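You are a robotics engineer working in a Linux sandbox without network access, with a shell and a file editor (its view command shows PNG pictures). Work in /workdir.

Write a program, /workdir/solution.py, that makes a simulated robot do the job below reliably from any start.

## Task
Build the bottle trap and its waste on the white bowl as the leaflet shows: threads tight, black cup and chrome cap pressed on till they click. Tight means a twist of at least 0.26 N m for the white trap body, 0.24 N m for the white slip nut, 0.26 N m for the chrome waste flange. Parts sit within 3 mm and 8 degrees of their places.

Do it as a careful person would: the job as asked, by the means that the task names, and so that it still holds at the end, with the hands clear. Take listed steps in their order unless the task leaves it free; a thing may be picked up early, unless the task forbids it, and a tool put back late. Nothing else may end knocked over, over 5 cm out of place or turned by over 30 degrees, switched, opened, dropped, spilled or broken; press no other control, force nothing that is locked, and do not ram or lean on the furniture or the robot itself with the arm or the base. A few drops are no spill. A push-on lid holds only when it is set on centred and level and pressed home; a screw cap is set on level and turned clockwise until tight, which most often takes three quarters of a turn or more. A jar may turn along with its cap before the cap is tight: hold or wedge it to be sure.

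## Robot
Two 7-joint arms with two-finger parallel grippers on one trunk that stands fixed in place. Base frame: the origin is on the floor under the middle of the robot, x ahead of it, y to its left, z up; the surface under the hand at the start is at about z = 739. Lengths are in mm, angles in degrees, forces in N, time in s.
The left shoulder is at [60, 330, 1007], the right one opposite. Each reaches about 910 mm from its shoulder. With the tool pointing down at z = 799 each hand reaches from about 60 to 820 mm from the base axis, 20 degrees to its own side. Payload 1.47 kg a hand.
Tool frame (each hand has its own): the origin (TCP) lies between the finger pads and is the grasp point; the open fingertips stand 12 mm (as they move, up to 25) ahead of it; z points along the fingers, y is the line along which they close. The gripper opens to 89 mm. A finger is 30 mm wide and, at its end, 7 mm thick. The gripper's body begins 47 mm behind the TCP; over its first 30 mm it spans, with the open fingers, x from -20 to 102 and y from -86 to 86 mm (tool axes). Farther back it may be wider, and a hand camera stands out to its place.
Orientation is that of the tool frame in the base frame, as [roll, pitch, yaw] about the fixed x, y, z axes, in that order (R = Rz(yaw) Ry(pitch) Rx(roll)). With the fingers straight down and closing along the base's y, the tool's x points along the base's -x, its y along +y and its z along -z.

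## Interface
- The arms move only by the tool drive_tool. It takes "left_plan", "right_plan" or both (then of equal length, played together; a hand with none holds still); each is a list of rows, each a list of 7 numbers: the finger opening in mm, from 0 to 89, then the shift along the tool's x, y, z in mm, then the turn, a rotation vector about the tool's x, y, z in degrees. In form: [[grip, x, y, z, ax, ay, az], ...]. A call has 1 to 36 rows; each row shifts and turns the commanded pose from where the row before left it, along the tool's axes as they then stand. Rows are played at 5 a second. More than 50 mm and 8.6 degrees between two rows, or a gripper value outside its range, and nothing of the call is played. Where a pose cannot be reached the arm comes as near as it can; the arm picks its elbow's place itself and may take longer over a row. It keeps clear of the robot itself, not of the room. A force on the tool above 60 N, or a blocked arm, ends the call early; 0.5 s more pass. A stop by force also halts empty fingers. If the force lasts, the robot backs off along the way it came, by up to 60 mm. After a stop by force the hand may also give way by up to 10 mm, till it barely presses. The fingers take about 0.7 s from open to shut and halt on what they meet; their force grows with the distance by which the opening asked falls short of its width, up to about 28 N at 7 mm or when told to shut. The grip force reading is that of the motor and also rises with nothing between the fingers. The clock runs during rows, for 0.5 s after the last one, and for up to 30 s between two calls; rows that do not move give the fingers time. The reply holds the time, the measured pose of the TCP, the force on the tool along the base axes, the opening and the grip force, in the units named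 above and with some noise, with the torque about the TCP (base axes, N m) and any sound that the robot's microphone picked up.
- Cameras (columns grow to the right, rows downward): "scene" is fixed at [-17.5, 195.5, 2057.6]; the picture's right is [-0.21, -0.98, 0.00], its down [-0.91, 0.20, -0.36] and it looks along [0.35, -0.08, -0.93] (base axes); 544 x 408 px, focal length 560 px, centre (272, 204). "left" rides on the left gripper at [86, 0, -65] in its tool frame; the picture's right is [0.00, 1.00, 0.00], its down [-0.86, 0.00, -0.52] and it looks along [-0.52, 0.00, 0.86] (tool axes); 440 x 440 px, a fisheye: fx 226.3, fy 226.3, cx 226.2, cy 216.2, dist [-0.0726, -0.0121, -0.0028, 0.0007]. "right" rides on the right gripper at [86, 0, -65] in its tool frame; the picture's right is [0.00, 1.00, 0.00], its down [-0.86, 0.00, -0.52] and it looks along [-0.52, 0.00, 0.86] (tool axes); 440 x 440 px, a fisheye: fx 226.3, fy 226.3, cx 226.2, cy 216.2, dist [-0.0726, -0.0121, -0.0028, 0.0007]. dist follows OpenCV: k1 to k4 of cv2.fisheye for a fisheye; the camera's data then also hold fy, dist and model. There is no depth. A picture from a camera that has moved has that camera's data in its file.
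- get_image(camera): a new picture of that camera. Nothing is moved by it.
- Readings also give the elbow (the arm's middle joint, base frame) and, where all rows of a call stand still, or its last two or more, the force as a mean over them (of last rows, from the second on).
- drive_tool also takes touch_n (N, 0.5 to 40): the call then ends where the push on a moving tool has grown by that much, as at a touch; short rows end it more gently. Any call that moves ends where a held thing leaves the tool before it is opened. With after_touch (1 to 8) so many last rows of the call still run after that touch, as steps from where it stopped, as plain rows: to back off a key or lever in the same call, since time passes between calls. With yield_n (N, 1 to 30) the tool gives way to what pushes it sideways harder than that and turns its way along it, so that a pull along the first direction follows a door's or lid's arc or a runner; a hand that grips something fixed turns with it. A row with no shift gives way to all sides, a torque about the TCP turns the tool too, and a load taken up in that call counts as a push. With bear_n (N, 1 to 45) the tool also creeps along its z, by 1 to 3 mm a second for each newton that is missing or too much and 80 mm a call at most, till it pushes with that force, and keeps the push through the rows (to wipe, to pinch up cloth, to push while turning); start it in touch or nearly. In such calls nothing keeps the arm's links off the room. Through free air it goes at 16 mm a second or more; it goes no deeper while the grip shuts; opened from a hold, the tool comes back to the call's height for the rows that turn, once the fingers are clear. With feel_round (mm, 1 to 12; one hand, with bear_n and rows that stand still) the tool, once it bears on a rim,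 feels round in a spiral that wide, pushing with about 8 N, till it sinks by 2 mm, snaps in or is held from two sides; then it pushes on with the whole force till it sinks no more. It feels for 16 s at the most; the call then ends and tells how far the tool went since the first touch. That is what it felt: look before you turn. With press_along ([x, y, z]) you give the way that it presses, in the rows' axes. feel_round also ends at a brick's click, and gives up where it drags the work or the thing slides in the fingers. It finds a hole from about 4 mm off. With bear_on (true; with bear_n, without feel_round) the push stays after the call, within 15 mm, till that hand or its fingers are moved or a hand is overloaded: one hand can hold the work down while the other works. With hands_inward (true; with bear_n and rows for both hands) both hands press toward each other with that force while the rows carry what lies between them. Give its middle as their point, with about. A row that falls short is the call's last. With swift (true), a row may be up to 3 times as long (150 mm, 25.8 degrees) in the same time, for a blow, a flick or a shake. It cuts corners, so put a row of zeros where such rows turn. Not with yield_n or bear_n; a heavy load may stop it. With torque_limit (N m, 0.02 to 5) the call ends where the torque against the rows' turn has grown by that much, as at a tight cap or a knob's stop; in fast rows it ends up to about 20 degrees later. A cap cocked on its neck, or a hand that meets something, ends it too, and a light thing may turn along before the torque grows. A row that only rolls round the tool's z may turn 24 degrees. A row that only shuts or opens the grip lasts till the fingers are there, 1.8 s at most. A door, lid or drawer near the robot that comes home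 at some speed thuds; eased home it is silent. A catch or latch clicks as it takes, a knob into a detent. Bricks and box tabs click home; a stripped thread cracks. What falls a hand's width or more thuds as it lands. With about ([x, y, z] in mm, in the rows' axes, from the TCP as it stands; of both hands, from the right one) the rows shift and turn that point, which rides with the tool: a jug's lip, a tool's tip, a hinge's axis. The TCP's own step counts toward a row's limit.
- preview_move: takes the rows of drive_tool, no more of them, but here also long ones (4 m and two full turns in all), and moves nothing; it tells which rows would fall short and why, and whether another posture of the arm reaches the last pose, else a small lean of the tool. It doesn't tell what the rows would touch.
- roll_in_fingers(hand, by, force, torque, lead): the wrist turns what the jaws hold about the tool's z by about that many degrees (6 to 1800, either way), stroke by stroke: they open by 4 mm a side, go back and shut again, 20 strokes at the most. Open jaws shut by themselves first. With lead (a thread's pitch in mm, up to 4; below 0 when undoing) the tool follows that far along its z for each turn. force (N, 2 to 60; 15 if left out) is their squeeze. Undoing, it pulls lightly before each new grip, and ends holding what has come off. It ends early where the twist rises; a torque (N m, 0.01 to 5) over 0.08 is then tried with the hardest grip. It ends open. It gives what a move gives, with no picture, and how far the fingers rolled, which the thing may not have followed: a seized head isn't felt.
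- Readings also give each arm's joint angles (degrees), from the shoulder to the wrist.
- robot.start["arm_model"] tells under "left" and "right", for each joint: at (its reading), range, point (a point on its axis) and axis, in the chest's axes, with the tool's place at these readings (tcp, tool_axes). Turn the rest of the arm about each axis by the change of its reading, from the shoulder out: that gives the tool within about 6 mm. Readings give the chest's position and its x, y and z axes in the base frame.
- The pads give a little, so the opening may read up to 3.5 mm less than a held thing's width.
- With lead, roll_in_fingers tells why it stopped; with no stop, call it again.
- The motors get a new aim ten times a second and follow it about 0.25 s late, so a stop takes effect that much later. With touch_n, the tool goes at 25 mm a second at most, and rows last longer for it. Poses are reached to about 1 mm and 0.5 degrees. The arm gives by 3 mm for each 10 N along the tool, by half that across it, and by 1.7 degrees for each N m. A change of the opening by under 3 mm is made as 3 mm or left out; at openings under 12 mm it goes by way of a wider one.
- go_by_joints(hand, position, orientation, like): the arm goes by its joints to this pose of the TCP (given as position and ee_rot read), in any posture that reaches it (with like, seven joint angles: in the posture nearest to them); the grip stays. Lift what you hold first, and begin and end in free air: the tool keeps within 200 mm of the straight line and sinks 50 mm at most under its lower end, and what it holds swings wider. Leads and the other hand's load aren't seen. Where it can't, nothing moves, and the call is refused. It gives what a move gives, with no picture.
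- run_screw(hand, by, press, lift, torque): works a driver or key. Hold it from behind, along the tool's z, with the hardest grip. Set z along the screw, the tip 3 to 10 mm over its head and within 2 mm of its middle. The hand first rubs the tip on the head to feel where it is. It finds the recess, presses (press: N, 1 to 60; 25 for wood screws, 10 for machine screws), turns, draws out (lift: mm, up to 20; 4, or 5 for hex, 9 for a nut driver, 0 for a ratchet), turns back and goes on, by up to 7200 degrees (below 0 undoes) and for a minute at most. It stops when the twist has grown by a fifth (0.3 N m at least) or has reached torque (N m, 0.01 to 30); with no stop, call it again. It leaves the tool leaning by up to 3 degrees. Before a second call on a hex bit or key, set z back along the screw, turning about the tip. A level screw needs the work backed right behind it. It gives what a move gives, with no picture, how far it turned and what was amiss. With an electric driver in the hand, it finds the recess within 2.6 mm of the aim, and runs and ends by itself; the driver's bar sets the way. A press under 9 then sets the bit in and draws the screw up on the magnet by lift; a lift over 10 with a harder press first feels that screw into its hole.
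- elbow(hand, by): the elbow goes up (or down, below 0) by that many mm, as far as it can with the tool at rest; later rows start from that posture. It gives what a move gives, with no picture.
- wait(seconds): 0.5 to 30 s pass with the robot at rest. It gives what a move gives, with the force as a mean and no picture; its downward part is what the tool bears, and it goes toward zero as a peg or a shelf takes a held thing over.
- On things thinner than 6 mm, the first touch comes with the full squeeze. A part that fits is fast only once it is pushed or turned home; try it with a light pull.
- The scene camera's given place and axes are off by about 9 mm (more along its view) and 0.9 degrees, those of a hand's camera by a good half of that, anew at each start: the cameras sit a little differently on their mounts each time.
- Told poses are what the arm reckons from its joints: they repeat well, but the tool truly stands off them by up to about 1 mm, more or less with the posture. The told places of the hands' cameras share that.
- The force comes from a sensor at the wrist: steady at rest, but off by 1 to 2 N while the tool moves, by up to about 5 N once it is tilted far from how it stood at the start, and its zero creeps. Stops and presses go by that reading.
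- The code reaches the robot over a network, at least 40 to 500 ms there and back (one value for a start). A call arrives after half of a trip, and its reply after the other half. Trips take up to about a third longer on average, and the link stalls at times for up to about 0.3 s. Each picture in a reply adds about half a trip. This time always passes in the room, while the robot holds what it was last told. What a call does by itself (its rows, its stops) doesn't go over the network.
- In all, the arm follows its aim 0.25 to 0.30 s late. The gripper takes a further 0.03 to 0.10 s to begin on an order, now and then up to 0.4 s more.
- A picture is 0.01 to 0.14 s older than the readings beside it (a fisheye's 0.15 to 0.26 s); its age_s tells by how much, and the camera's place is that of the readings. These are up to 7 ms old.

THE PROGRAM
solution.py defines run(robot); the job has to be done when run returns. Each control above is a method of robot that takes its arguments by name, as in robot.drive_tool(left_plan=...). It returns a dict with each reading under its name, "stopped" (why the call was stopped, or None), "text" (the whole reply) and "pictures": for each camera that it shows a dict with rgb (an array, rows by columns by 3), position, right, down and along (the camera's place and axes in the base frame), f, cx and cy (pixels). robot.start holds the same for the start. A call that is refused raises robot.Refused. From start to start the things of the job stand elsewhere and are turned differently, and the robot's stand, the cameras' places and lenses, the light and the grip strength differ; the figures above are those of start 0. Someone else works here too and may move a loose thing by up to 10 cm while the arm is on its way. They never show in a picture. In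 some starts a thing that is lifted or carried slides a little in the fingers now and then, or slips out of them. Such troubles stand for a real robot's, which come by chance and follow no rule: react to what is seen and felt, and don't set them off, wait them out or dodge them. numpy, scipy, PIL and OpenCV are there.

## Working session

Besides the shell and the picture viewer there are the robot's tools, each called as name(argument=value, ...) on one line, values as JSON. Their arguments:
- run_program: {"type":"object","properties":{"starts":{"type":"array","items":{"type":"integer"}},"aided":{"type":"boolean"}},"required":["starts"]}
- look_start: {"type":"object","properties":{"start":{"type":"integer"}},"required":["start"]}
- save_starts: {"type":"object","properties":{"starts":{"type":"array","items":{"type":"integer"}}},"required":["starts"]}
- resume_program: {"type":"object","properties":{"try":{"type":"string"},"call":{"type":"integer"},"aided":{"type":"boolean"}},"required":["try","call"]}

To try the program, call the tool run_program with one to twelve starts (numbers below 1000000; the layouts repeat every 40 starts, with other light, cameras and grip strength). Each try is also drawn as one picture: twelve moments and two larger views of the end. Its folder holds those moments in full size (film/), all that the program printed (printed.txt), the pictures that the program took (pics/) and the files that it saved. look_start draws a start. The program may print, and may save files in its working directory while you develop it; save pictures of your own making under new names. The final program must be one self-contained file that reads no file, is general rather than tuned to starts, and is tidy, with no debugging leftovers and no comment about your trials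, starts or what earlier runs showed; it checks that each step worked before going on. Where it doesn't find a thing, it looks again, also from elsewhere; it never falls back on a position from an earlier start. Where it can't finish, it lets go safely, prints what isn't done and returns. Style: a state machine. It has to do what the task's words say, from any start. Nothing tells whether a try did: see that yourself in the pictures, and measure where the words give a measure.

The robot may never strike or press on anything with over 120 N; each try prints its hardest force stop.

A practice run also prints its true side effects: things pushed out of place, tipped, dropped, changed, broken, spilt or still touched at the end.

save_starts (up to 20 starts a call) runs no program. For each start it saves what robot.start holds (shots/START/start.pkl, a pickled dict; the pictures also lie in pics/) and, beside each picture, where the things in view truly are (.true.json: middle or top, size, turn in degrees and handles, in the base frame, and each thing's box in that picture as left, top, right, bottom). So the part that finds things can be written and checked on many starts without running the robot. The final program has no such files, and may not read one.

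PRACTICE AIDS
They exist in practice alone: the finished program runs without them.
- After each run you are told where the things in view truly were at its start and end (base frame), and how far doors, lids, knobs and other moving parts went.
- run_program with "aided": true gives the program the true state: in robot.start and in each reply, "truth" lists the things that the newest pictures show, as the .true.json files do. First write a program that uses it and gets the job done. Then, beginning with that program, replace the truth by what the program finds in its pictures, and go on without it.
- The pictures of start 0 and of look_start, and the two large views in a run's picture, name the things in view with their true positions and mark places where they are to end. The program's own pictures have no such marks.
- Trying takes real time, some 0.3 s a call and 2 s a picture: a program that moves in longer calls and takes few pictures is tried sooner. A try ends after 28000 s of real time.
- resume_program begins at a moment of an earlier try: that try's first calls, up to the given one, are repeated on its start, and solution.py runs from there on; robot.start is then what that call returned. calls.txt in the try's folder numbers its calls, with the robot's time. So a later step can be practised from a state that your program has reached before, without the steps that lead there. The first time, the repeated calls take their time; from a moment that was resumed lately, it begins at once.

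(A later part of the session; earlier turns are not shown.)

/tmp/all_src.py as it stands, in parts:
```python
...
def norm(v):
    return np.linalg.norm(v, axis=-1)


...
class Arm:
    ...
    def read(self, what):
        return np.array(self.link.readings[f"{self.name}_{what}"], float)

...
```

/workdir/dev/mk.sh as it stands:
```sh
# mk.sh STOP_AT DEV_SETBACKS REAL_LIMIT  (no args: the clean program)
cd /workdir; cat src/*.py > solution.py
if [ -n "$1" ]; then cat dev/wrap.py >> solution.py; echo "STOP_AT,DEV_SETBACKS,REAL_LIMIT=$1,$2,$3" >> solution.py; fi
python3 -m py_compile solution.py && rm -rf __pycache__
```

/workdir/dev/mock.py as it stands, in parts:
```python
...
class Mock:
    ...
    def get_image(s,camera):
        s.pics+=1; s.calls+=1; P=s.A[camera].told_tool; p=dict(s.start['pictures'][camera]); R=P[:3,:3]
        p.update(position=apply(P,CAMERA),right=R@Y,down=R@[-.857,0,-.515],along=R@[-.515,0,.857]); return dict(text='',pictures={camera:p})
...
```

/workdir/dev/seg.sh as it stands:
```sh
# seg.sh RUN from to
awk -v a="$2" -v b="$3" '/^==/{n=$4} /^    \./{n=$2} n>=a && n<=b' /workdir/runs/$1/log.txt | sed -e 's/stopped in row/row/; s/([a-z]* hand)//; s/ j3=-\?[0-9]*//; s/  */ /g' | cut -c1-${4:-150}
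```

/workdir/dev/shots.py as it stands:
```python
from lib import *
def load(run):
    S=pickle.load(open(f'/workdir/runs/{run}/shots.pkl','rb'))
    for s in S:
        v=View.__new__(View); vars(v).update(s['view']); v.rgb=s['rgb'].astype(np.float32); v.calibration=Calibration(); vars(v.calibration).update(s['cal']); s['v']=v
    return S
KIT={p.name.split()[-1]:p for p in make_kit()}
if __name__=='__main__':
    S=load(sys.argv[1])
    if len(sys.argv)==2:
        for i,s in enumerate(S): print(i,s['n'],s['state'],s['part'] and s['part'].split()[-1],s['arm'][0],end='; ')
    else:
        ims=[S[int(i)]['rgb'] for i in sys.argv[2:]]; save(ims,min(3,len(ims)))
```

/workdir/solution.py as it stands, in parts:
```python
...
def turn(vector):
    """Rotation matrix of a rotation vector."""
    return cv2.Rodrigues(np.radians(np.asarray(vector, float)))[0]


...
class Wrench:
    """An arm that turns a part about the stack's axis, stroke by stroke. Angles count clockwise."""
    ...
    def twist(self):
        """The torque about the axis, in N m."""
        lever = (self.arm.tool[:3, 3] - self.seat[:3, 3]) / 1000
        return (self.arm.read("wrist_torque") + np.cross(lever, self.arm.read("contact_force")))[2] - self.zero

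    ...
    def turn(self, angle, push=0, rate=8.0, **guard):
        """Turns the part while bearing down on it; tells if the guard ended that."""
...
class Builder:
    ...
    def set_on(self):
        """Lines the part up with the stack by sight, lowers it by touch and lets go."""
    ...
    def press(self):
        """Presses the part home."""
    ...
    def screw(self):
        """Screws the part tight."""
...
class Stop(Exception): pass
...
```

```bash
cd /workdir/dev; cat > t43.py <<'E'
import re,glob,sys
for f in sorted(sum((glob.glob('/workdir/runs/'+g+'/log.txt') for g in sys.argv[1:]),[])):
    L=open(f).read().split('\n'); cur=None; out=[]
    for l in L+['== x x']:
        if l.startswith('=='):
            w=l.split(); cur=w[1]=='press' and w[2]=='washer'; z0=None
            if cur: out.append('#')
        elif cur:
            m=re.search(r'\. \d+ \d+s . (\S+) \S+ \[([^\]]*)\] F \[([^\]]*)\].* g ([\d.]+)(.*)',l)
            if m and ('row' in m[5] or z0 is not None) and 'back_out' not in m[1]:
                z=float(m[2].split()[2]); z0=z if z0 is None else z0
                out.append('%.1f/%.0fN%s'%(z-z0,float(m[3].split()[2]),'!' if 'limit' in m[5] else 'L' if 'left' in m[5] else ''))
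            if 'pressed' in l: out.append('='+l.split()[2])
    if out: print(f.split('/')[-2],*out)
E
python3 t43.py '03[3-9]_*' '040_*' | cut -c1-150
```

```text
038_start1000 # 0.0/2NL -0.4/11N -0.6/19N 0.5/0NL 0.0/2N =-0.5
038_start1001 # 0.0/0NL -0.4/10N -0.8/18N -0.3/2NL 0.2/1N =-0.4
038_start1002 # 0.0/1NL -0.4/11N -0.9/19N -0.1/3NL -0.1/3N =-0.9
038_start1004 # 0.0/1N -0.5/10N -0.8/19N -0.2/3N =-0.5
038_start1005 # 0.0/1NL -0.3/9N -0.6/19N -0.1/2N =-0.5
038_start1006 # 0.0/0NL -0.2/9N -0.5/18N 0.2/2NL 0.2/2N =-0.6
038_start1008 # 0.0/-0NL -0.4/9N -0.7/19N -0.3/2N =-0.6
038_start1009 # 0.0/0N -0.4/10N 0.3/-0N! # 0.0/0N! -0.3/10N 0.1/22N 1.1/0NL 0.3/0N =0.2
038_start1013 # 0.0/1NL -0.2/10N -0.5/19N 0.1/3NL 0.1/2N =-0.5
038_start1015 # 0.0/0NL -0.4/10N -0.8/17N -0.1/2N =-0.4
038_start1035 # 0.0/0NL -0.5/10N -1.5/18N -0.4/2N =-0.8
039_start1017 # 0.0/1N -0.2/8N -0.5/12N -0.2/2N =-0.8
039_start1018 # 0.0/1NL -0.2/7N -0.6/13N 0.0/3N =-0.7
039_start1022 # 0.0/0N -0.3/8N -0.4/12N 0.2/2N =-0.5
039_start1024 # 0.0/1NL -0.4/8N -0.6/12N 0.0/2N =-0.5
039_start1028 # 0.0/1N -0.5/8N -0.8/13N -0.5/2N =-0.4
039_start1030 # 0.0/1N -0.3/7N -0.4/12N -0.1/1N =-0.4
039_start1031 # 0.0/1N -0.4/6N -0.6/11N -0.1/2N =-0.5
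039_start1032 # 0.0/0N -0.6/7N -1.5/11N -2.3/19N -3.3/27N -3.1/0NL -2.9/0N =61.8 # 0.0/0N -0.3/6N -1.1/10N -3.4/16N -5.3/18N -19.3/0NL -25.4/-0N -61.4
039_start1033 # 0.0/0N -0.2/7N -0.3/11N 0.1/1N =-0.6
039_start1042 # 0.0/0NL -0.1/8N -0.3/11N 0.0/1N =-0.4
039_start1043 # 0.0/1NL 0.0/8N -0.6/12N 0.2/2N =-0.5 # 0.0/0NL -0.3/7N -0.6/11N -0.1/2N =-0.2
039_start1045 # 0.0/0NL -0.4/8N -0.6/12N -0.2/2N =-0.6
040_start1007 # 0.0/1NL 0.2/8N 0.0/12N 0.4/1N 0.2/0N =-0.4
040_start1010 # 0.0/2NL -0.1/9N -0.1/12N 0.1/2N 0.0/1N =-0.4
040_start1011 # 0.0/0N -0.2/8N -0.2/11N 0.4/1N -0.4/0N =-0.1
040_start1012 # 0.0/1NL -0.5/8N -0.7/13N -0.4/3N -1.6/1N =-0.6
040_start1014 # 0.0/1NL -0.1/8N -0.3/12N 0.3/1N -0.7/0N =-0.7
040_start1016 # 0.0/1NL -0.3/7N -0.4/12N -0.1/1N -0.2/-0N =-0.7
040_start1019 # 0.0/1NL 0.0/9N -0.2/14N 0.2/3N -0.2/0N =-0.3
040_start1034 # 0.0/1N -0.4/8N -0.6/13N -0.2/3N -0.9/0N =-0.3
040_start1036 # 0.0/1N -0.3/8N -0.5/12N -0.1/3N -0.9/0N =-0.5
040_start1037 # 0.0/1NL -0.3/8N -0.4/11N 0.1/1N -1.2/-1N =-0.6
040_start1039 # 0.0/0NL -0.2/7N -0.2/12N 0.2/1N 0.1/-0N =-0.3
```

```bash
cd /workdir; sh dev/mk.sh 12 8 6500; cd dev; python3 rs.py 040_start1019:288 040_start1019:354; cat >> ../solution.py <<'E'
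def EXPERIMENT(B,rec):
    def tr(tag):
        r=rec.r.get_image(camera='scene'); T={t['name'].split()[-1]:t for t in r['truth']}
        print('TRUTH',tag,*['%s y%.1f t%d z%.1f|'%(k,T[k]['yaw'],T[k]['tilt'],T[k]['foot_top_z'][0]) for k in('bowl','body','pipe','washer') if k in T])
    if rec.n==288:
        B.bench.stack.pop(); B.part=B.body
        Wrench.run_on=lambda *a:None
        def nip(w,push,most):
            tr('before')
            for i in range(10): w.turn(-1.2,push); w.twist()
            tr('after')
            for i in range(12): w.turn(1.2,push); w.twist()
            tr('after2')
            return True
        Wrench.nip=nip
        B.screw(); raise Stop('done')
    else:
        call=B.link.call
        def c(control,**kw):
            r=call(control,**kw)
            if control=='drive_tool' and rec.n>359: tr(rec.n)
            return r
        B.link.call=c
        B.set_on(); B.press(); raise Stop('done')
E
```

```text
040_start1019 choose 482.0
040_start1019 set_on 566.0
```

resume_program(try="040_start1019", call=288, aided=true)

```text
start 1019: the program ran to its end; ended at 547 s after 49 calls; force stops 0; side effects: none; picture: runs/041_start1019/film.png
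truly, at the start (base frame, mm): green bowl seal middle [340.0, -92.0, 756.0], turned 86.0 degrees; grey inlet pipe middle [595.0, 39.0, 802.0], turned 172.0 degrees; blue cone washer middle [397.0, 272.0, 759.0], turned -171.0 degrees; yellow basin gasket middle [407.0, 81.0, 760.0], turned 166.0 degrees; teal hair catcher middle [461.0, -254.0, 776.0], turned 144.0 degrees; white trap body middle [557.0, 223.0, 779.0], turned -105.0 degrees; white slip nut middle [612.0, 135.0, 764.0], turned 102.0 degrees; black waste cup middle [521.0, -77.0, 777.0], turned 40.0 degrees; chrome waste flange middle [414.0, -89.0, 770.0], turned -85.0 degrees; chrome waste cap middle [486.0, -174.0, 764.0], turned -56.0 degrees; white trap bowl middle [535.0, 31.0, 782.0], turned -85.0 degrees; trap parts board middle [490.0, 28.0, 758.0], turned -85.0 degrees
truly, at the end (base frame, mm): grey inlet pipe middle [383.0, 180.0, 802.0], turned 142.0 degrees; blue cone washer middle [397.0, 273.0, 759.0], turned -171.0 degrees; yellow basin gasket middle [408.0, 82.0, 760.0], turned 166.0 degrees; teal hair catcher middle [461.0, -254.0, 776.0], turned 144.0 degrees; white trap body middle [535.0, 45.0, 840.0], turned 92.0 degrees; white slip nut middle [612.0, 135.0, 764.0], turned 102.0 degrees; black waste cup middle [521.0, -76.0, 777.0], turned 40.0 degrees; chrome waste flange middle [414.0, -88.0, 770.0], turned -85.0 degrees; chrome waste cap middle [486.0, -174.0, 764.0], turned -56.0 degrees; white trap bowl middle [535.0, 32.0, 782.0], turned -73.0 degrees; trap parts board middle [490.0, 28.0, 758.0], turned -85.0 degrees; trap leaflet middle [806.0, 5.0, 878.0], turned -94.0 degrees
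done built 1 t=547 real=222
```

```bash
cd /workdir; grep -vE "^    \. .* (go|back_out)" runs/041_start1019/log.txt | sed 's/  */ /g; s/j3=.*//' | cut -c1-130 | tail -62
```

```text
 . 295 499s l roll<go_round 8 [535.3 31.4 887.8] F [-0.2 -0.1 0.3] Tz 0.01 g 53.6 
 . 296 500s l set_grip<change_hold 1 [535.3 31.5 887.8] F [-0.3 -0.3 0.5] Tz 0.01 g 65.6 
 . 297 502s l reach_in<descend 5 [535.5 31.4 863.1] F [-0.3 0. 0.4] Tz 0.01 g 65.6 
 twist 0.00 turned 1524
 . 298 503s l set_grip<bear 1 [535.5 31.4 863.2] F [-0.4 0.1 0.3] Tz 0.01 g 52.0 
 . 301 510s r reach_in<screw_body 9 [514.5 -11.4 791.2] F [ 0.1 -0.2 -0.4] Tz 0.04 g 43.2 
 . 302 512s r screw_body<screw 7 [517.8 -5.2 791.3] F [ 0. -0.5 -0.5] Tz 0.05 g 44.0 
 . 303 514s l bear<screw_body 3 [535.4 31.5 863.1] F [-1.8 0.8 11.2] Tz -0.02 g 52.0 
 . 304 516s r screw_body<screw 6 [517.8 -4.1 792.3] F [ -7. -17.4 -0.5] Tz -0.10 g 44.9 
TRUTH before bowl y-70.0 t0 z754.0| body y95.0 t0 z798.0| pipe y142.0 t0 z754.0| washer y-171.0 t0 z754.0|
 . 305 516s l turn<nip 1 [536.2 32.2 863.2] F [-1.8 2.9 11.6] Tz -0.28 g 52.0 
 twist -0.29 turned 1523
 . 306 517s l turn<nip 1 [536.2 32.2 863.2] F [-1.7 2.5 11. ] Tz -0.39 g 52.0 
 twist -0.40 turned 1522
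 . 307 518s l turn<nip 1 [536.1 32.4 863.2] F [-1.6 2.4 11.7] Tz -0.35 g 52.0 
 twist -0.36 turned 1520
 . 308 519s l turn<nip 1 [536.2 32.3 863.2] F [-2.2 2.6 11.8] Tz -0.24 g 52.0 
 twist -0.25 turned 1519
 . 309 520s l turn<nip 1 [536.2 32.4 863.2] F [-2.1 2.8 11.6] Tz -0.13 g 52.0 
 twist -0.14 turned 1518
 . 310 520s l turn<nip 1 [536.1 32.4 863.2] F [-2.1 3. 11.5] Tz -0.05 g 52.0 
 twist -0.06 turned 1517
 . 311 521s l turn<nip 1 [536.1 32.3 863.2] F [-2.2 3.1 11.5] Tz -0.03 g 52.0 
 twist -0.04 turned 1516
 . 312 522s l turn<nip 1 [536.1 32.3 863.2] F [-2.2 3. 11.8] Tz -0.03 g 52.0 
 twist -0.04 turned 1514
 . 313 523s l turn<nip 1 [536.1 32.3 863.2] F [-2.3 2.8 11.7] Tz -0.02 g 52.0 
 twist -0.03 turned 1513
 . 314 524s l turn<nip 1 [536. 32.5 863.2] F [-1.8 2.5 12. ] Tz -0.02 g 52.0 
 twist -0.03 turned 1512
TRUTH after bowl y-70.0 t0 z754.0| body y106.0 t0 z798.0| pipe y142.0 t0 z754.0| washer y-171.0 t0 z754.0|
 . 315 524s l turn<nip 1 [536.1 32.4 863.2] F [-2.1 2.4 11.7] Tz 0.00 g 52.0 
 twist -0.01 turned 1513
 . 316 525s l turn<nip 1 [536.2 32.4 863.2] F [-2. 2.7 11.9] Tz 0.04 g 52.0 
 twist 0.03 turned 1514
 . 317 526s l turn<nip 1 [536. 32.5 863.2] F [-1.6 2.4 12.1] Tz 0.01 g 52.0 
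 twist 0.00 turned 1516
 . 318 527s l turn<nip 1 [536.3 32.7 863.3] F [-1.9 2.5 11.7] Tz 0.04 g 52.0 
 twist 0.03 turned 1517
 . 319 528s l turn<nip 1 [536.1 32.5 863.2] F [-1.5 3. 11.4] Tz 0.10 g 52.0 
 twist 0.09 turned 1518
 . 320 528s l turn<nip 1 [536.2 32.5 863.2] F [-2.4 2.6 11.7] Tz 0.17 g 52.0 
 twist 0.16 turned 1519
 . 321 529s l turn<nip 1 [536.2 32.6 863.2] F [-1.5 2.1 10.9] Tz 0.24 g 52.0 
 twist 0.23 turned 1520
 . 322 530s l turn<nip 1 [536.3 32.6 863.2] F [-2.4 2.1 11.6] Tz 0.29 g 52.0 
 twist 0.28 turned 1522
 . 323 531s l turn<nip 1 [536.2 32.5 863.2] F [-1.5 2.6 11.3] Tz 0.36 g 52.0 
 twist 0.35 turned 1523
 . 324 532s l turn<nip 1 [536.2 32.6 863.2] F [-2.5 2.1 11.4] Tz 0.35 g 52.0 
 twist 0.34 turned 1524
 . 325 534s l turn<nip 1 [535.5 32.3 863. ] F [-1.2 0.1 1.3] Tz -0.01 g 52.0 
 twist -0.02 turned 1525
 . 326 535s l bear<turn 3 [535.8 32.2 862.8] F [-2.2 1.9 11.5] Tz -0.03 g 52.0 
 . 327 536s l turn<nip 1 [535.9 31.9 862.8] F [-2.7 1.7 12.1] Tz 0.36 g 52.0 
 twist 0.35 turned 1526
TRUTH after2 bowl y-72.0 t0 z754.0| body y93.0 t0 z798.0| pipe y142.0 t0 z754.0| washer y-171.0 t0 z754.0|
 . 328 538s r screw_body<screw 4 [514.8 -11.5 791.9] F [ 0.2 -0.4 -0.6] Tz 0.06 g 42.8 
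 . 329 539s r screw_body<screw 1 [514.9 -11.6 792. ] F [ 0.2 -0.3 -0.6] Tz 0.05 g 42.8 
 . 333 546s l bear<release 1 [535.5 31.3 863.2] F [-1. -0.4 0.7] Tz 0.00 g 52.0 
 . 334 547s l set_grip<release 1 [535.6 31.3 863.2] F [-0.7 0.3 0.5] Tz 0.00 g 66.5 
RESULT done built 1 t=547 real=222 
```

resume_program(try="040_start1019", call=354, aided=true)

```text
start 1019: the program ran to its end; ended at 606 s after 45 calls; force stops 0; side effects: none; picture: runs/042_start1019/film.png
truly, at the start (base frame, mm): green bowl seal middle [340.0, -92.0, 756.0], turned 86.0 degrees; grey inlet pipe middle [595.0, 39.0, 802.0], turned 172.0 degrees; blue cone washer middle [397.0, 272.0, 759.0], turned -171.0 degrees; yellow basin gasket middle [407.0, 81.0, 760.0], turned 166.0 degrees; teal hair catcher middle [461.0, -254.0, 776.0], turned 144.0 degrees; white trap body middle [557.0, 223.0, 779.0], turned -105.0 degrees; white slip nut middle [612.0, 135.0, 764.0], turned 102.0 degrees; black waste cup middle [521.0, -77.0, 777.0], turned 40.0 degrees; chrome waste flange middle [414.0, -89.0, 770.0], turned -85.0 degrees; chrome waste cap middle [486.0, -174.0, 764.0], turned -56.0 degrees; white trap bowl middle [535.0, 31.0, 782.0], turned -85.0 degrees; trap parts board middle [490.0, 28.0, 758.0], turned -85.0 degrees
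truly, at the end (base frame, mm): grey inlet pipe middle [535.0, 31.0, 900.0], turned 172.0 degrees; blue cone washer middle [535.0, 31.0, 884.0], turned -163.0 degrees; yellow basin gasket middle [407.0, 81.0, 760.0], turned 166.0 degrees; teal hair catcher middle [461.0, -254.0, 776.0], turned 144.0 degrees; white trap body middle [542.0, 19.0, 840.0], turned -60.0 degrees; white slip nut middle [612.0, 135.0, 764.0], turned 102.0 degrees; black waste cup middle [521.0, -77.0, 777.0], turned 40.0 degrees; chrome waste flange middle [414.0, -89.0, 770.0], turned -85.0 degrees; chrome waste cap middle [486.0, -174.0, 764.0], turned -56.0 degrees; white trap bowl middle [535.0, 31.0, 782.0], turned 136.0 degrees; trap parts board middle [490.0, 28.0, 758.0], turned -85.0 degrees; trap leaflet middle [806.0, 5.0, 878.0], turned -94.0 degrees
done built 3 t=606 real=81
```

```bash
cd /workdir/dev; cat > t44.py <<'E'
import pickle,sys,glob
W=lambda a:(a+180)%360-180
N=['white trap bowl','green bowl seal','white trap body','grey inlet pipe','blue cone washer','white slip nut','black waste cup','yellow basin gasket','chrome waste flange','teal hair catcher','chrome waste cap']
for run in sorted(sum((glob.glob('../runs/'+g) for g in sys.argv[1:]),[])):
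    try: S=pickle.load(open(run+'/shots.pkl','rb'))
    except Exception as e: continue
    out=[]
    for a,b in((2,0),(5,2),(8,6)):
        ref=None; lastabs=None
        for s in S:
            T=s['T']; k=N.index(s['part'])
            if N[a] not in T or N[b] not in T: continue
            if ref is None:
                if k==a and s['state']=='check': ref=T[N[a]]['yaw']-T[N[b]]['yaw']; last=0
                continue
            d=W(T[N[a]]['yaw']-T[N[b]]['yaw']-ref)
            if abs(d-last)>=2: out.append('%s:%+d@%s/%s%d'%(N[a].split()[-1],d,s['state'],s['part'].split()[-1],s['n'])); last=d
    print(run.split('/')[-1],' '.join(out))
E
python3 t44.py '03[89]_*' '040_*' | cut -c1-300
```

```text
038_start1000 
038_start1001 
038_start1002 body:-3@inspect/gasket664
038_start1003 
038_start1004 
038_start1005 
038_start1006 
038_start1008 
038_start1009 body:-5@check/washer405
038_start1013 
038_start1015 
038_start1035 
039_start1017 body:-78@locate/cup668 nut:-18@locate/cup668
039_start1018 
039_start1022 
039_start1024 
039_start1028 
039_start1030 
039_start1031 
039_start1032 
039_start1033 
039_start1042 
039_start1043 
039_start1045 
040_start1007 
040_start1010 
040_start1011 
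040_start1012 
040_start1014 
040_start1016 body:-2@check/gasket515
040_start1017 
040_start1019 body:+44@check/washer381 body:+50@inspect/nut422
040_start1034 
040_start1036 
040_start1037 body:-4@check/washer378
040_start1039 
```

```bash
cd /workdir/dev; cat > t45.py <<'E'
import re,glob,sys
for part in sys.argv[1].split(','):
  print(part)
  for f in sorted(sum((glob.glob('/workdir/runs/'+g+'/log.txt') for g in sys.argv[2:]),[])):
    L=open(f).read().split('\n'); cur=None; out=[]; prev=''
    for l in L:
        if l.startswith('=='):
            w=l.split(); cur=w[1]=='screw' and w[2]==part
            if cur: out.append('#')
        elif cur:
            if l.startswith('   twist') and 'turn<nip' in prev: out.append('%.0f%s'%(100*float(l.split()[1]),'L' if 'left the' in prev else ''))
            m=re.search(r'screw_body<screw \S+ \[([^\]]*)\] F \[([^\]]*)\].* g ([\d.]+)',l)
            if m: F=[float(x) for x in m[2].split()]; out.append('(%.0fN g%s)'%((F[0]**2+F[1]**2)**.5,m[3]))
        prev=l
    if out: print(f.split('/')[-2][1:].replace('_start','.'),*out)
E
python3 t45.py body '03[89]_*' '040_*' | cut -c1-170
```

```text
body
38.1000 # (2N g44.0) (13N g50.5) 33 36 39 46 (1N g43.2) (1N g43.2)
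38.1001 # (1N g43.5) (15N g44.5) 3L 23 25 32 35 38 38 (0N g43.2) (1N g43.2)
38.1002 # (1N g43.6) (16N g44.3) 36 19 24 31 34 41 28 36 50 57 (1N g42.8) (1N g42.8) # (1N g43.2) (15N g43.9) 2L 60 64 (1N g42.8) (1N g42.8)
38.1004 # (1N g43.9) (19N g44.9) 32 26 -2L 43 41 (0N g41.3) (0N g41.5)
38.1005 # (1N g44.0) (19N g44.8) 36 44 56 (1N g43.2) (1N g43.2)
38.1006 # (1N g43.5) (11N g44.4) -0L 18 29 18 1L 24 26 26 36 45 47 (0N g43.2) (0N g43.2)
38.1008 # (2N g40.0) (20N g44.4) 46 52 (1N g42.8) (1N g42.8)
38.1009 # (1N g43.5) (17N g44.8) 35 51 34 1L 15 26 32 27 (0N g42.9) (1N g42.9)
38.1013 # (1N g42.3) (16N g44.4) 36 -2L 10 27 34 28 44 49 (1N g42.8) (0N g42.8)
38.1015 # (1N g43.6) (18N g44.4) 43 38 (1N g45.1) (1N g43.6) (0N g43.1)
38.1035 # (0N g43.1) (18N g44.4) 8 43 43 (1N g42.9) (1N g42.9)
39.1017 # (1N g43.9) (18N g44.5) 39 40 (0N g43.2) (0N g43.2)
39.1018 # (1N g43.2) (17N g44.9) 39 34 1L 50 65 (1N g42.3) (1N g42.3)
39.1022 # (1N g43.5) (16N g43.9) 32 -1L 48 52 (1N g42.8) (1N g42.8)
39.1024 # (1N g43.2) (15N g44.7) 46 47 (0N g43.2) (1N g43.2)
39.1028 # (1N g42.8) (10N g49.0) 32 46 55 (0N g43.6) (0N g43.6)
39.1030 # (1N g43.5) (17N g44.5) 47 51 (1N g42.8) (0N g42.8)
39.1031 # (5N g43.6) (23N g44.5) 30 46 56 (3N g42.8) (3N g42.8)
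39.1032 # (1N g43.2) (17N g45.5) 42 56 (0N g42.5) (0N g42.5)
39.1033 # (2N g43.2) (19N g44.5) 26 37 45 2L 19 21 36 37 34 (1N g43.2) (2N g43.2)
39.1042 # (1N g43.2) (16N g44.9) 33 40 43 (0N g43.2) (1N g43.2)
39.1043 # (1N g43.2) (8N g50.5) 28 23 32 49 47 (1N g42.8) (1N g42.8)
39.1045 # (2N g41.9) (1N g52.1) (18N g44.3) 14 32 49 59 (0N g42.5) (0N g42.5)
40.1007 # (1N g43.2) (16N g44.9) 31 29 6L 5 22 15 20 20 12 15 25 32 37 38 (0N g42.2) (0N g42.2)
40.1010 # (1N g43.7) (19N g44.8) 42 47 (1N g42.9) (1N g42.9)
40.1011 # (2N g43.2) (19N g44.5) -2L 38 46 (1N g43.2) (1N g43.2)
40.1012 # (1N g42.0) (16N g44.4) 5L 5 4 3 18 21 33 39 39 (0N g42.4) (0N g42.4)
40.1014 # (1N g43.6) (19N g44.8) 37 50 56 (1N g43.2) (1N g43.2)
40.1016 # (1N g43.6) (18N g44.8) 6L 35 38 38 (1N g44.0) (1N g44.0)
40.1017 # (1N g43.6) (17N g44.5) 43 32 -3L 62 53 (16N g51.2) # # # #
40.1019 # (1N g43.5) (17N g44.4) 38 44 (2N g43.5) (0N g43.2)
40.1034 # (1N g43.5) (17N g44.4) 2L 18 26 29 36 43 6 13 14 27 -3 13 (0N g42.9) (1N g42.9)
40.1036 # (3N g39.6) (17N g44.9) 2 2 3 6 19 26 0L 15 28 31 44 39 (1N g43.9) (2N g43.9)
40.1037 # (0N g44.0) (18N g44.4) 50 59 (1N g43.3) (1N g43.3)
40.1039 # (1N g43.6) (8N g52.8) 25 42 35 41 42 (0N g43.6) (0N g43.6)
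```

```bash
cd /workdir; sh dev/seg.sh 040_start1019 426 446 200 | grep -v "fit "; echo; grep -l "has jammed" runs/*/log.txt; echo; grep -A1 -h "^== inspect" runs/0[2-4]*/log.txt >/dev/null; for f in runs/0[2-4]*/log.txt; do awk -v f=$f '/^== /{ if(p=="inspect") print f,$3,$2; p=$2}' $f; done | sed 's/runs.//; s/.log.txt//' | awk '{printf "%s:%s>%s  ",$1,$2,$3}' | cut -c1-3000
```

```text
 . 426 682s l set_grip<go 1 [ 534.5 31.4 1003.5] F [-0.3 0.2 1. ] Tz 0.00 g 64.4 
 . 427 684s l go<approach J [535.3 32.2 993.1] F [-0.2 0.4 0.6] Tz 0.01 g 64.4 dq2
 . 430 689s l reach_in<grasp 17 [535. 32.4 909.7] F [-0.3 0.2 0.9] Tz 0.01 g 64.4 
 . 431 690s l set_grip<grasp 1 [535. 32.4 909.7] F [-0.5 0.3 1. ] Tz 0.01 g 49.6 
 . 432 692s l back_out<grasp 6 [534.6 32.8 993.3] F [ 0. 0.4 -0.3] Tz 0.00 g 49.6 
 load left lean 0 State.SET_ON
== set_on nut 434 693s real 1145
 . 435 695s l go<approach J [534.4 31. 993.7] F [-0.2 0.4 -0.4] Tz 0.00 g 49.6 dq3
 support 0.22 [0. 0.1 0. ] true [534.0, 30.0, 985.0] z182 yaw-115 t1 err [ 0.5 1.5 -84.7] t0.0 yaw0
SET_ON: the grey inlet pipe is no longer seen at its place
== recover nut 437 696s real 1155
== set_down nut 437 696s real 1155
 . 438 698s l go<approach 1 [ 522.3 39.5 1006.8] F [-0.8 0.3 -0.6] Tz 0.01 g 49.6 
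 . 439 699s l go<approach J [471.6 202.5 913. ] F [-0.2 0.3 -0.1] Tz 0.00 g 49.6 dq10
 . 440 701s l go<approach 5 [481.6 199. 903.1] F [-1.6 0.7 5.5] Tz 0.01 g 48.8 row 5 : the force on the tool passed its limit at 91 N (the readings are from 
SET_DOWN: the left arm didn't get there: row 5 : the force on the tool passed its limit at 91 N (the readings are from after the stop); the commanded pose is now the measured one
== recover nut 440 701s real 1178
== set_down nut 440 701s real 1178
 . 441 702s l go<approach J [493.5 212.7 904.8] F [-1.5 -2. 5.9] Tz 0.01 g 49.6 dq15 stopped : the force on the tool passed its limit at 90 N (the readings are from after the
SET_DOWN: the left arm didn't get there: stopped : the force on the tool passed its limit at 90 N (the readings are from after the stop); the commanded pose is now the measured one
== recover nut 441 702s real 1190
== set_down nut 441 702s real 1190
 . 442 704s l go<approach J [473.7 211.1 902.8] F [-1.9 -0.4 5.3] Tz 0.02 g 49.6 dq9 stopped : the force on the tool passed its limit at 93 N (the readings are from after the
SET_DOWN: the left arm didn't get there: stopped : the force on the tool passed its limit at 93 N (the readings are from after the stop); the commanded pose is now the measured one
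== recover nut 442 704s real 1201
== set_down nut 442 704s real 1201
 . 443 705s l go<approach J [512.7 210.4 901.9] F [ 2.1 -1.2 1.3] Tz 0.02 g 49.1 dq12 stopped : the force on the tool passed its limit at 80 N (the readings are from after the
SET_DOWN: the left arm didn't get there: stopped : the force on the tool passed its limit at 80 N (the readings are from after the stop); the commanded pose is now the measured one
== recover nut 443 705s real 1211
== set_down nut 443 705s real 1211
 . 444 707s l go<approach J [554.9 232.3 878.1] F [-0.6 -1. 1.6] Tz 0.07 g 49.1 dq8 stopped : the force on the tool passed its limit at 61 N (the readings are from after the
SET_DOWN: the left arm didn't get there: stopped : the force on the tool passed its limit at 61 N (the readings are from after the stop); the commanded pose is now the measured one
== recover nut 444 707s real 1221
== set_down nut 444 707s real 1221
 . 445 709s l go<approach J [506.9 253.5 846.7] F [-1.9 1. -0.5] Tz 0.01 g 0.0 dq7 stopped : the held thing left the tool
 . 446 710s l go<approach J [481.9 264. 832.6] F [-0.1 0.5 0.8] Tz 0.00 g 0.0 dq1

runs/024_start3/log.txt
runs/024_start9/log.txt
runs/032_start28/log.txt

022_start28:body>screw  022_start28:body>screw  022_start28:body>screw  022_start28:body>screw  022_start3:body>screw  022_start3:body>screw  022_start3:body>screw  022_start3:body>screw  022_start36:body>screw  022_start9:seal>press  024_start0:body>screw  024_start0:body>recover  024_start0:body>recover  024_start0:body>recover  024_start1:body>screw  024_start1:body>screw  024_start13:body>recover  024_start13:body>recover  024_start13:body>recover  024_start13:body>recover  024_start22:body>screw  024_start24:body>recover  024_start24:body>recover  024_start24:body>recover  024_start28:body>recover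  024_start28:body>screw  024_start28:body>screw  024_start28:body>recover  024_start3:body>screw  024_start3:body>recover  024_start3:body>recover  024_start3:body>choose  024_start3:body>screw  024_start36:body>screw  024_start36:body>screw  024_start6:washer>press  024_start6:washer>press  024_start6:washer>press  024_start9:seal>press  024_start9:seal>press  024_start9:body>screw  024_start9:body>screw  024_start9:body>screw  027_start9:body>choose  028_start9:body>grasp  031_start19:washer>choose  031_start19:washer>choose  031_start19:washer>choose  031_start20:body>choose  031_start20:body>choose  031_start21:washer>choose  031_start21:washer>choose  031_start21:washer>choose  031_start21:washer>choose  031_start21:washer>choose  031_start28:washer>press  031_start28:washer>choose  031_start28:washer>choose  031_start28:washer>choose  031_start28:washer>choose  031_start30:pipe>press  031_start30:washer>press  031_start30:cup>press  031_start35:pipe>press  031_start35:washer>choose  031_start35:washer>choose  032_start12:catcher>press  032_start12:catcher>grasp  032_start12:catcher>grasp  032_start12:catcher>press  032_start23:catcher>press  032_start28:flange>grasp  032_start28:flange>screw  032_start28:flange>grasp  032_start28:flange>screw  032_start30:pipe>press  032_start30:pipe>choose  032_start30:pipe>choose  032_start30:pipe>choose  032_start30:pipe>choose  032_start35:pipe>choose  038_start1002:body>screw  038_start1002:pipe>press  038_start1002:gasket>choose  038_start1002:gasket>choose  038_start1002:gasket>choose  038_start1003:seal>press  038_start1003:seal>choose  038_start1003:seal>choose  038_start1003:seal>choose  038_start1003:seal>choose  038_start1003:seal>choose  038_start1003:seal>choose  038_start1005:gasket>choose  038_start1005:gasket>choose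  038_start1005:gasket>choose  038_start1005:gasket>choose  038_start1005:gasket>choose  038_start1005:gasket>choose  038_start1005:gasket>choose  038_start1006:flange>screw  038_start1006:flange>screw  038_start1008:pipe>press  038_start1008:pipe>press  038_start1009:washer>press  038_start1035:flange>screw  038_start1035:flange>screw  038_start1035:flange>screw  038_start1035:flange>screw  039_start1017:cup>choose  039_start1017:cup>choose  039_start1032:washer>press  039_start1043:washer>choose  040_start1014:flange>screw  040_start1017:body>screw  040_start1017:body>screw  040_
```

```bash
cd /workdir; sh dev/seg.sh 040_start1014 575 601 150 | grep -v "fit "; cd dev; python3 t45.py nut,flange '039_*' '040_*' | cut -c1-170
```

```text
 . 575 976s l go<approach J [626.9 46.6 961.2] F [-1.1 0.5 -0.5] Tz 0.15 g 70.0 dq2
 . 576 978s l reach_in<screw_held 10 [615.1 1.8 950.8] F [-0.4 0.2 -0.2] Tz 0.05 g 70.0 
 . 577 980s l set_grip<screw_held 1 [615.2 2. 950.9] F [-0.6 0.3 -0.1] Tz 0.05 g 47.6 
 . 578 982s r reach_in<descend 7 [ 610.3 -9.6 1010.5] F [ 0.5 -0.6 -0.3] Tz -0.04 g 68.8 
 twist -0.04 turned 0
 . 579 984s r set_grip<bear 1 [ 610.3 -10. 1011. ] F [ 0. -0.9 1.9] Tz -0.04 g 57.6 
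 . 580 985s r bear<turn 2 [ 610.2 -10. 1010.9] F [-0.6 -1.4 6.7] Tz -0.04 g 57.6 
 . 581 993s r turn<run_on 36 [ 609.5 -10.9 1009.5] F [-0.8 -1. 7.4] Tz -0.01 g 57.6 
 . 582 994s r bear<release 2 [ 610. -10. 1009.5] F [ 0. -1.9 0.4] Tz -0.01 g 57.6 
 . 583 995s r set_grip<release 1 [ 610. -9.9 1009.3] F [ 0.4 -0.6 -0.3] Tz -0.04 g 69.6 
 . 584 998s r roll<go_round 13 [ 610. -9.3 1009.8] F [ 0.1 -0.6 -0.3] Tz -0.05 g 69.6 
 twist -0.01 turned 288
 . 585 1000s r set_grip<bear 1 [ 610.3 -10.3 1010.1] F [-0.2 -1.5 2. ] Tz -0.06 g 58.0 
 . 586 1001s r bear<turn 2 [ 609.8 -10.4 1010. ] F [ 0.8 -1.4 6. ] Tz -0.05 g 58.0 
 . 587 1009s r turn<run_on 36 [ 609.9 -9.6 1008.6] F [-1.1 -1. 7.4] Tz -0.01 g 58.0 
 . 588 1010s r bear<release 2 [ 610.3 -9.7 1008.8] F [-1.4 -1. 1. ] Tz -0.01 g 58.0 
 . 589 1011s r set_grip<release 1 [ 610.4 -9.7 1008.7] F [ 0.2 -0.3 -0.3] Tz -0.05 g 69.6 
 . 590 1014s r roll<go_round 13 [ 610.5 -10.5 1008.2] F [ 0.5 -0.6 -0.5] Tz -0.05 g 69.6 
 twist 0.00 turned 576
 . 591 1016s r set_grip<bear 1 [ 610.9 -10.1 1009.6] F [-0.5 -2.2 2.2] Tz -0.06 g 58.0 
 . 592 1017s r bear<turn 2 [ 610.3 -10.4 1009.5] F [ 0.9 -2.2 7.5] Tz -0.06 g 58.0 
 . 593 1025s r turn<run_on 36 [ 609.6 -9.4 1008.3] F [-0.6 -0.8 8.9] Tz -0.02 g 58.0 
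 . 594 1026s r bear<release 2 [ 610.2 -9.4 1008.4] F [-1. -0.9 1. ] Tz -0.02 g 58.0 
 . 595 1027s r set_grip<release 1 [ 610.3 -9.4 1008.3] F [ 0.2 -0.3 -0.3] Tz -0.05 g 69.6 
 . 596 1030s r roll<go_round 13 [ 610.2 -9.4 1007.6] F [ 0.2 -0.4 -0.9] Tz -0.05 g 69.6 
 twist -0.00 turned 864
 . 597 1032s r set_grip<bear 1 [ 610.8 -10.1 1008.1] F [ 0.6 -0.4 -0.5] Tz -0.04 g 0.0 
 . 598 1033s l set_grip<screw_held 1 [614.6 1.7 951.3] F [-0.7 0.2 -0.5] Tz 0.09 g 69.6 
 . 599 1034s r bear<release 1 [ 610.8 -10.1 1008.2] F [ 0.6 -0.3 -0.4] Tz -0.05 g 0.0 
 . 600 1035s r set_grip<release 1 [ 610.7 -10.1 1008.6] F [ 0.5 -0.4 -0.4] Tz -0.06 g 70.0 
SCREW: the fingers have missed the chrome waste flange
== recover flange 600 1035s real 2012
 . 601 1036s l back_out<recover 4 [626.4 46.8 961.6] F [-0.3 0.4 0.1] Tz 0.04 g 69.6 
nut
39.1017 # 20 36 46
39.1018 # 26 35 39
39.1022 # 22 23 39 41
39.1024 # 28 36 45
39.1028 # 34 44 38
39.1030 # 22 35 41
39.1031 # 25 33 40 45
39.1032 # 29 31 38 49
39.1033 # 25 32 40 48
39.1042 # 23 29 40 39
39.1043 # 17 16 20 30 37 36
39.1045 # 25 33 39 35
40.1007 # 29 35 35 33 29 27 15 10
40.1010 # 30 37 39
40.1011 # 29 37 35 51 61
40.1012 # 22 15 19 29 32 37 40
40.1014 # 32 34 41 43
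40.1016 # 26 32 30 26 24 24 16 16 29
40.1019 #
40.1034 # 27 35 42
40.1036 # 13 19 29 34 39 46
40.1037 # 25 34 38 50
40.1039 # 24 33 39 45
flange
39.1018 # 28 38 45
39.1022 # 51 58
39.1024 # 36 47 42
39.1028 # 55 73
39.1030 # 22 33 44 51
39.1031 # 34 40 48
39.1032 # 39 49
39.1033 # 39 48
39.1042 # 26 45 57
39.1043 # 39 46
39.1045 # 27 42 52
40.1007 # 29 35 24 23 8 24 39 45
40.1010 # 42 34 31 39 51
40.1011 # 14 33 43 37
40.1012 # 38 43
40.1014 # # 24 30 28 35 40 44
40.1016 # 24 23 12 10 34 45 52
40.1034 # 31 32 18 17 25 33 42 48
40.1036 # 3 3 5 3 3 23 -0 25 24 12 24 34 44 44
40.1037 # 20 39 52
40.1039 # 46 45
```

```bash
cd /workdir/dev; cat > t46.py <<'E'
import pickle,sys,glob,numpy as np
for run in sorted(sum((glob.glob('../runs/'+g) for g in sys.argv[1:]),[])):
    try: S=pickle.load(open(run+'/shots.pkl','rb'))
    except Exception as e: continue
    out=[]
    for a,b in zip(S,S[1:]):
        bd=b['T'].get('trap parts board')
        for k,t in b['T'].items():
            if k in a['T'] and bd and 'trap l' not in k and 'board' not in k:
                d=np.array(t['centre'])-a['T'][k]['centre']
                if np.linalg.norm(d[:2])>15 and a['load'] is None and b['load'] is None and a['state'] in('locate','survey','check','calibrate','grasp','inspect') and b['state'] in('locate','grasp','survey','calibrate'):
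                    c,s=np.cos(np.radians(bd['yaw'])),np.sin(np.radians(bd['yaw'])); p=np.array(t['centre'][:2])-bd['centre'][:2]; w=np.array(b['T']['white trap bowl']['centre'][:2])
                    out.append('%s %s>%s@%d d%.0f dz%.0f board(%.0f,%.0f) bowl%.0f'%(k.split()[-1],a['state'],b['state'],b['n'],np.linalg.norm(d[:2]),d[2],c*p[0]+s*p[1],-s*p[0]+c*p[1],np.linalg.norm(t['centre'][:2]-w)))
    if out: print(run.split('/')[-1],' | '.join(out))
E
python3 t46.py '03[0-9]_*' '040_*' | cut -c1-200
```

```text
031_start25 nut grasp>locate@404 d81 dz0 board(88,-107) bowl175
031_start27 gasket locate>grasp@493 d84 dz0 board(143,58) bowl144
031_start30 catcher check>locate@742 d81 dz0 board(276,-98) bowl311
031_start38 cup grasp>locate@474 d75 dz0 board(120,43) bowl119
032_start16 washer locate>grasp@332 d57 dz0 board(-225,-75) bowl255
032_start21 gasket grasp>locate@542 d24 dz0 board(246,93) bowl251
032_start28 seal locate>grasp@125 d16 dz0 board(-105,-76) bowl160
032_start35 seal locate>grasp@124 d30 dz0 board(-72,-60) bowl127 | seal inspect>survey@356 d185 dz-108 board(-66,-120) bowl6 | pipe inspect>survey@356 d182 dz-105 board(-81,-133) bowl27 | body inspect
032_start7 body survey>survey@113 d83 dz-8 board(-390,39) bowl389
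038_start1002 cup locate>grasp@546 d66 dz0 board(356,-29) bowl363
038_start1003 seal inspect>survey@181 d193 dz61 board(-94,-125) bowl7 | bowl inspect>survey@181 d186 dz61 board(-90,-120) bowl0 | seal survey>survey@184 d146 dz0 board(-88,21) bowl8 | bowl survey>surv
038_start1006 seal survey>locate@118 d31 dz-7 board(-40,-184) bowl233
038_start1009 flange grasp>locate@602 d64 dz0 board(259,-36) bowl272
039_start1017 cup locate>grasp@543 d50 dz0 board(64,36) bowl66 | seal grasp>locate@668 d122 dz-30 board(102,126) bowl27 | pipe grasp>locate@668 d148 dz-123 board(180,79) bowl118 | washer grasp>locate@
039_start1018 seal locate>grasp@126 d31 dz-6 board(-140,-189) bowl273
039_start1024 gasket locate>grasp@571 d75 dz0 board(239,65) bowl241
039_start1031 seal locate>grasp@124 d18 dz0 board(-74,110) bowl98
039_start1032 seal locate>grasp@125 d79 dz0 board(69,-93) bowl154
040_start1012 washer locate>grasp@366 d73 dz0 board(-204,-12) bowl213
```

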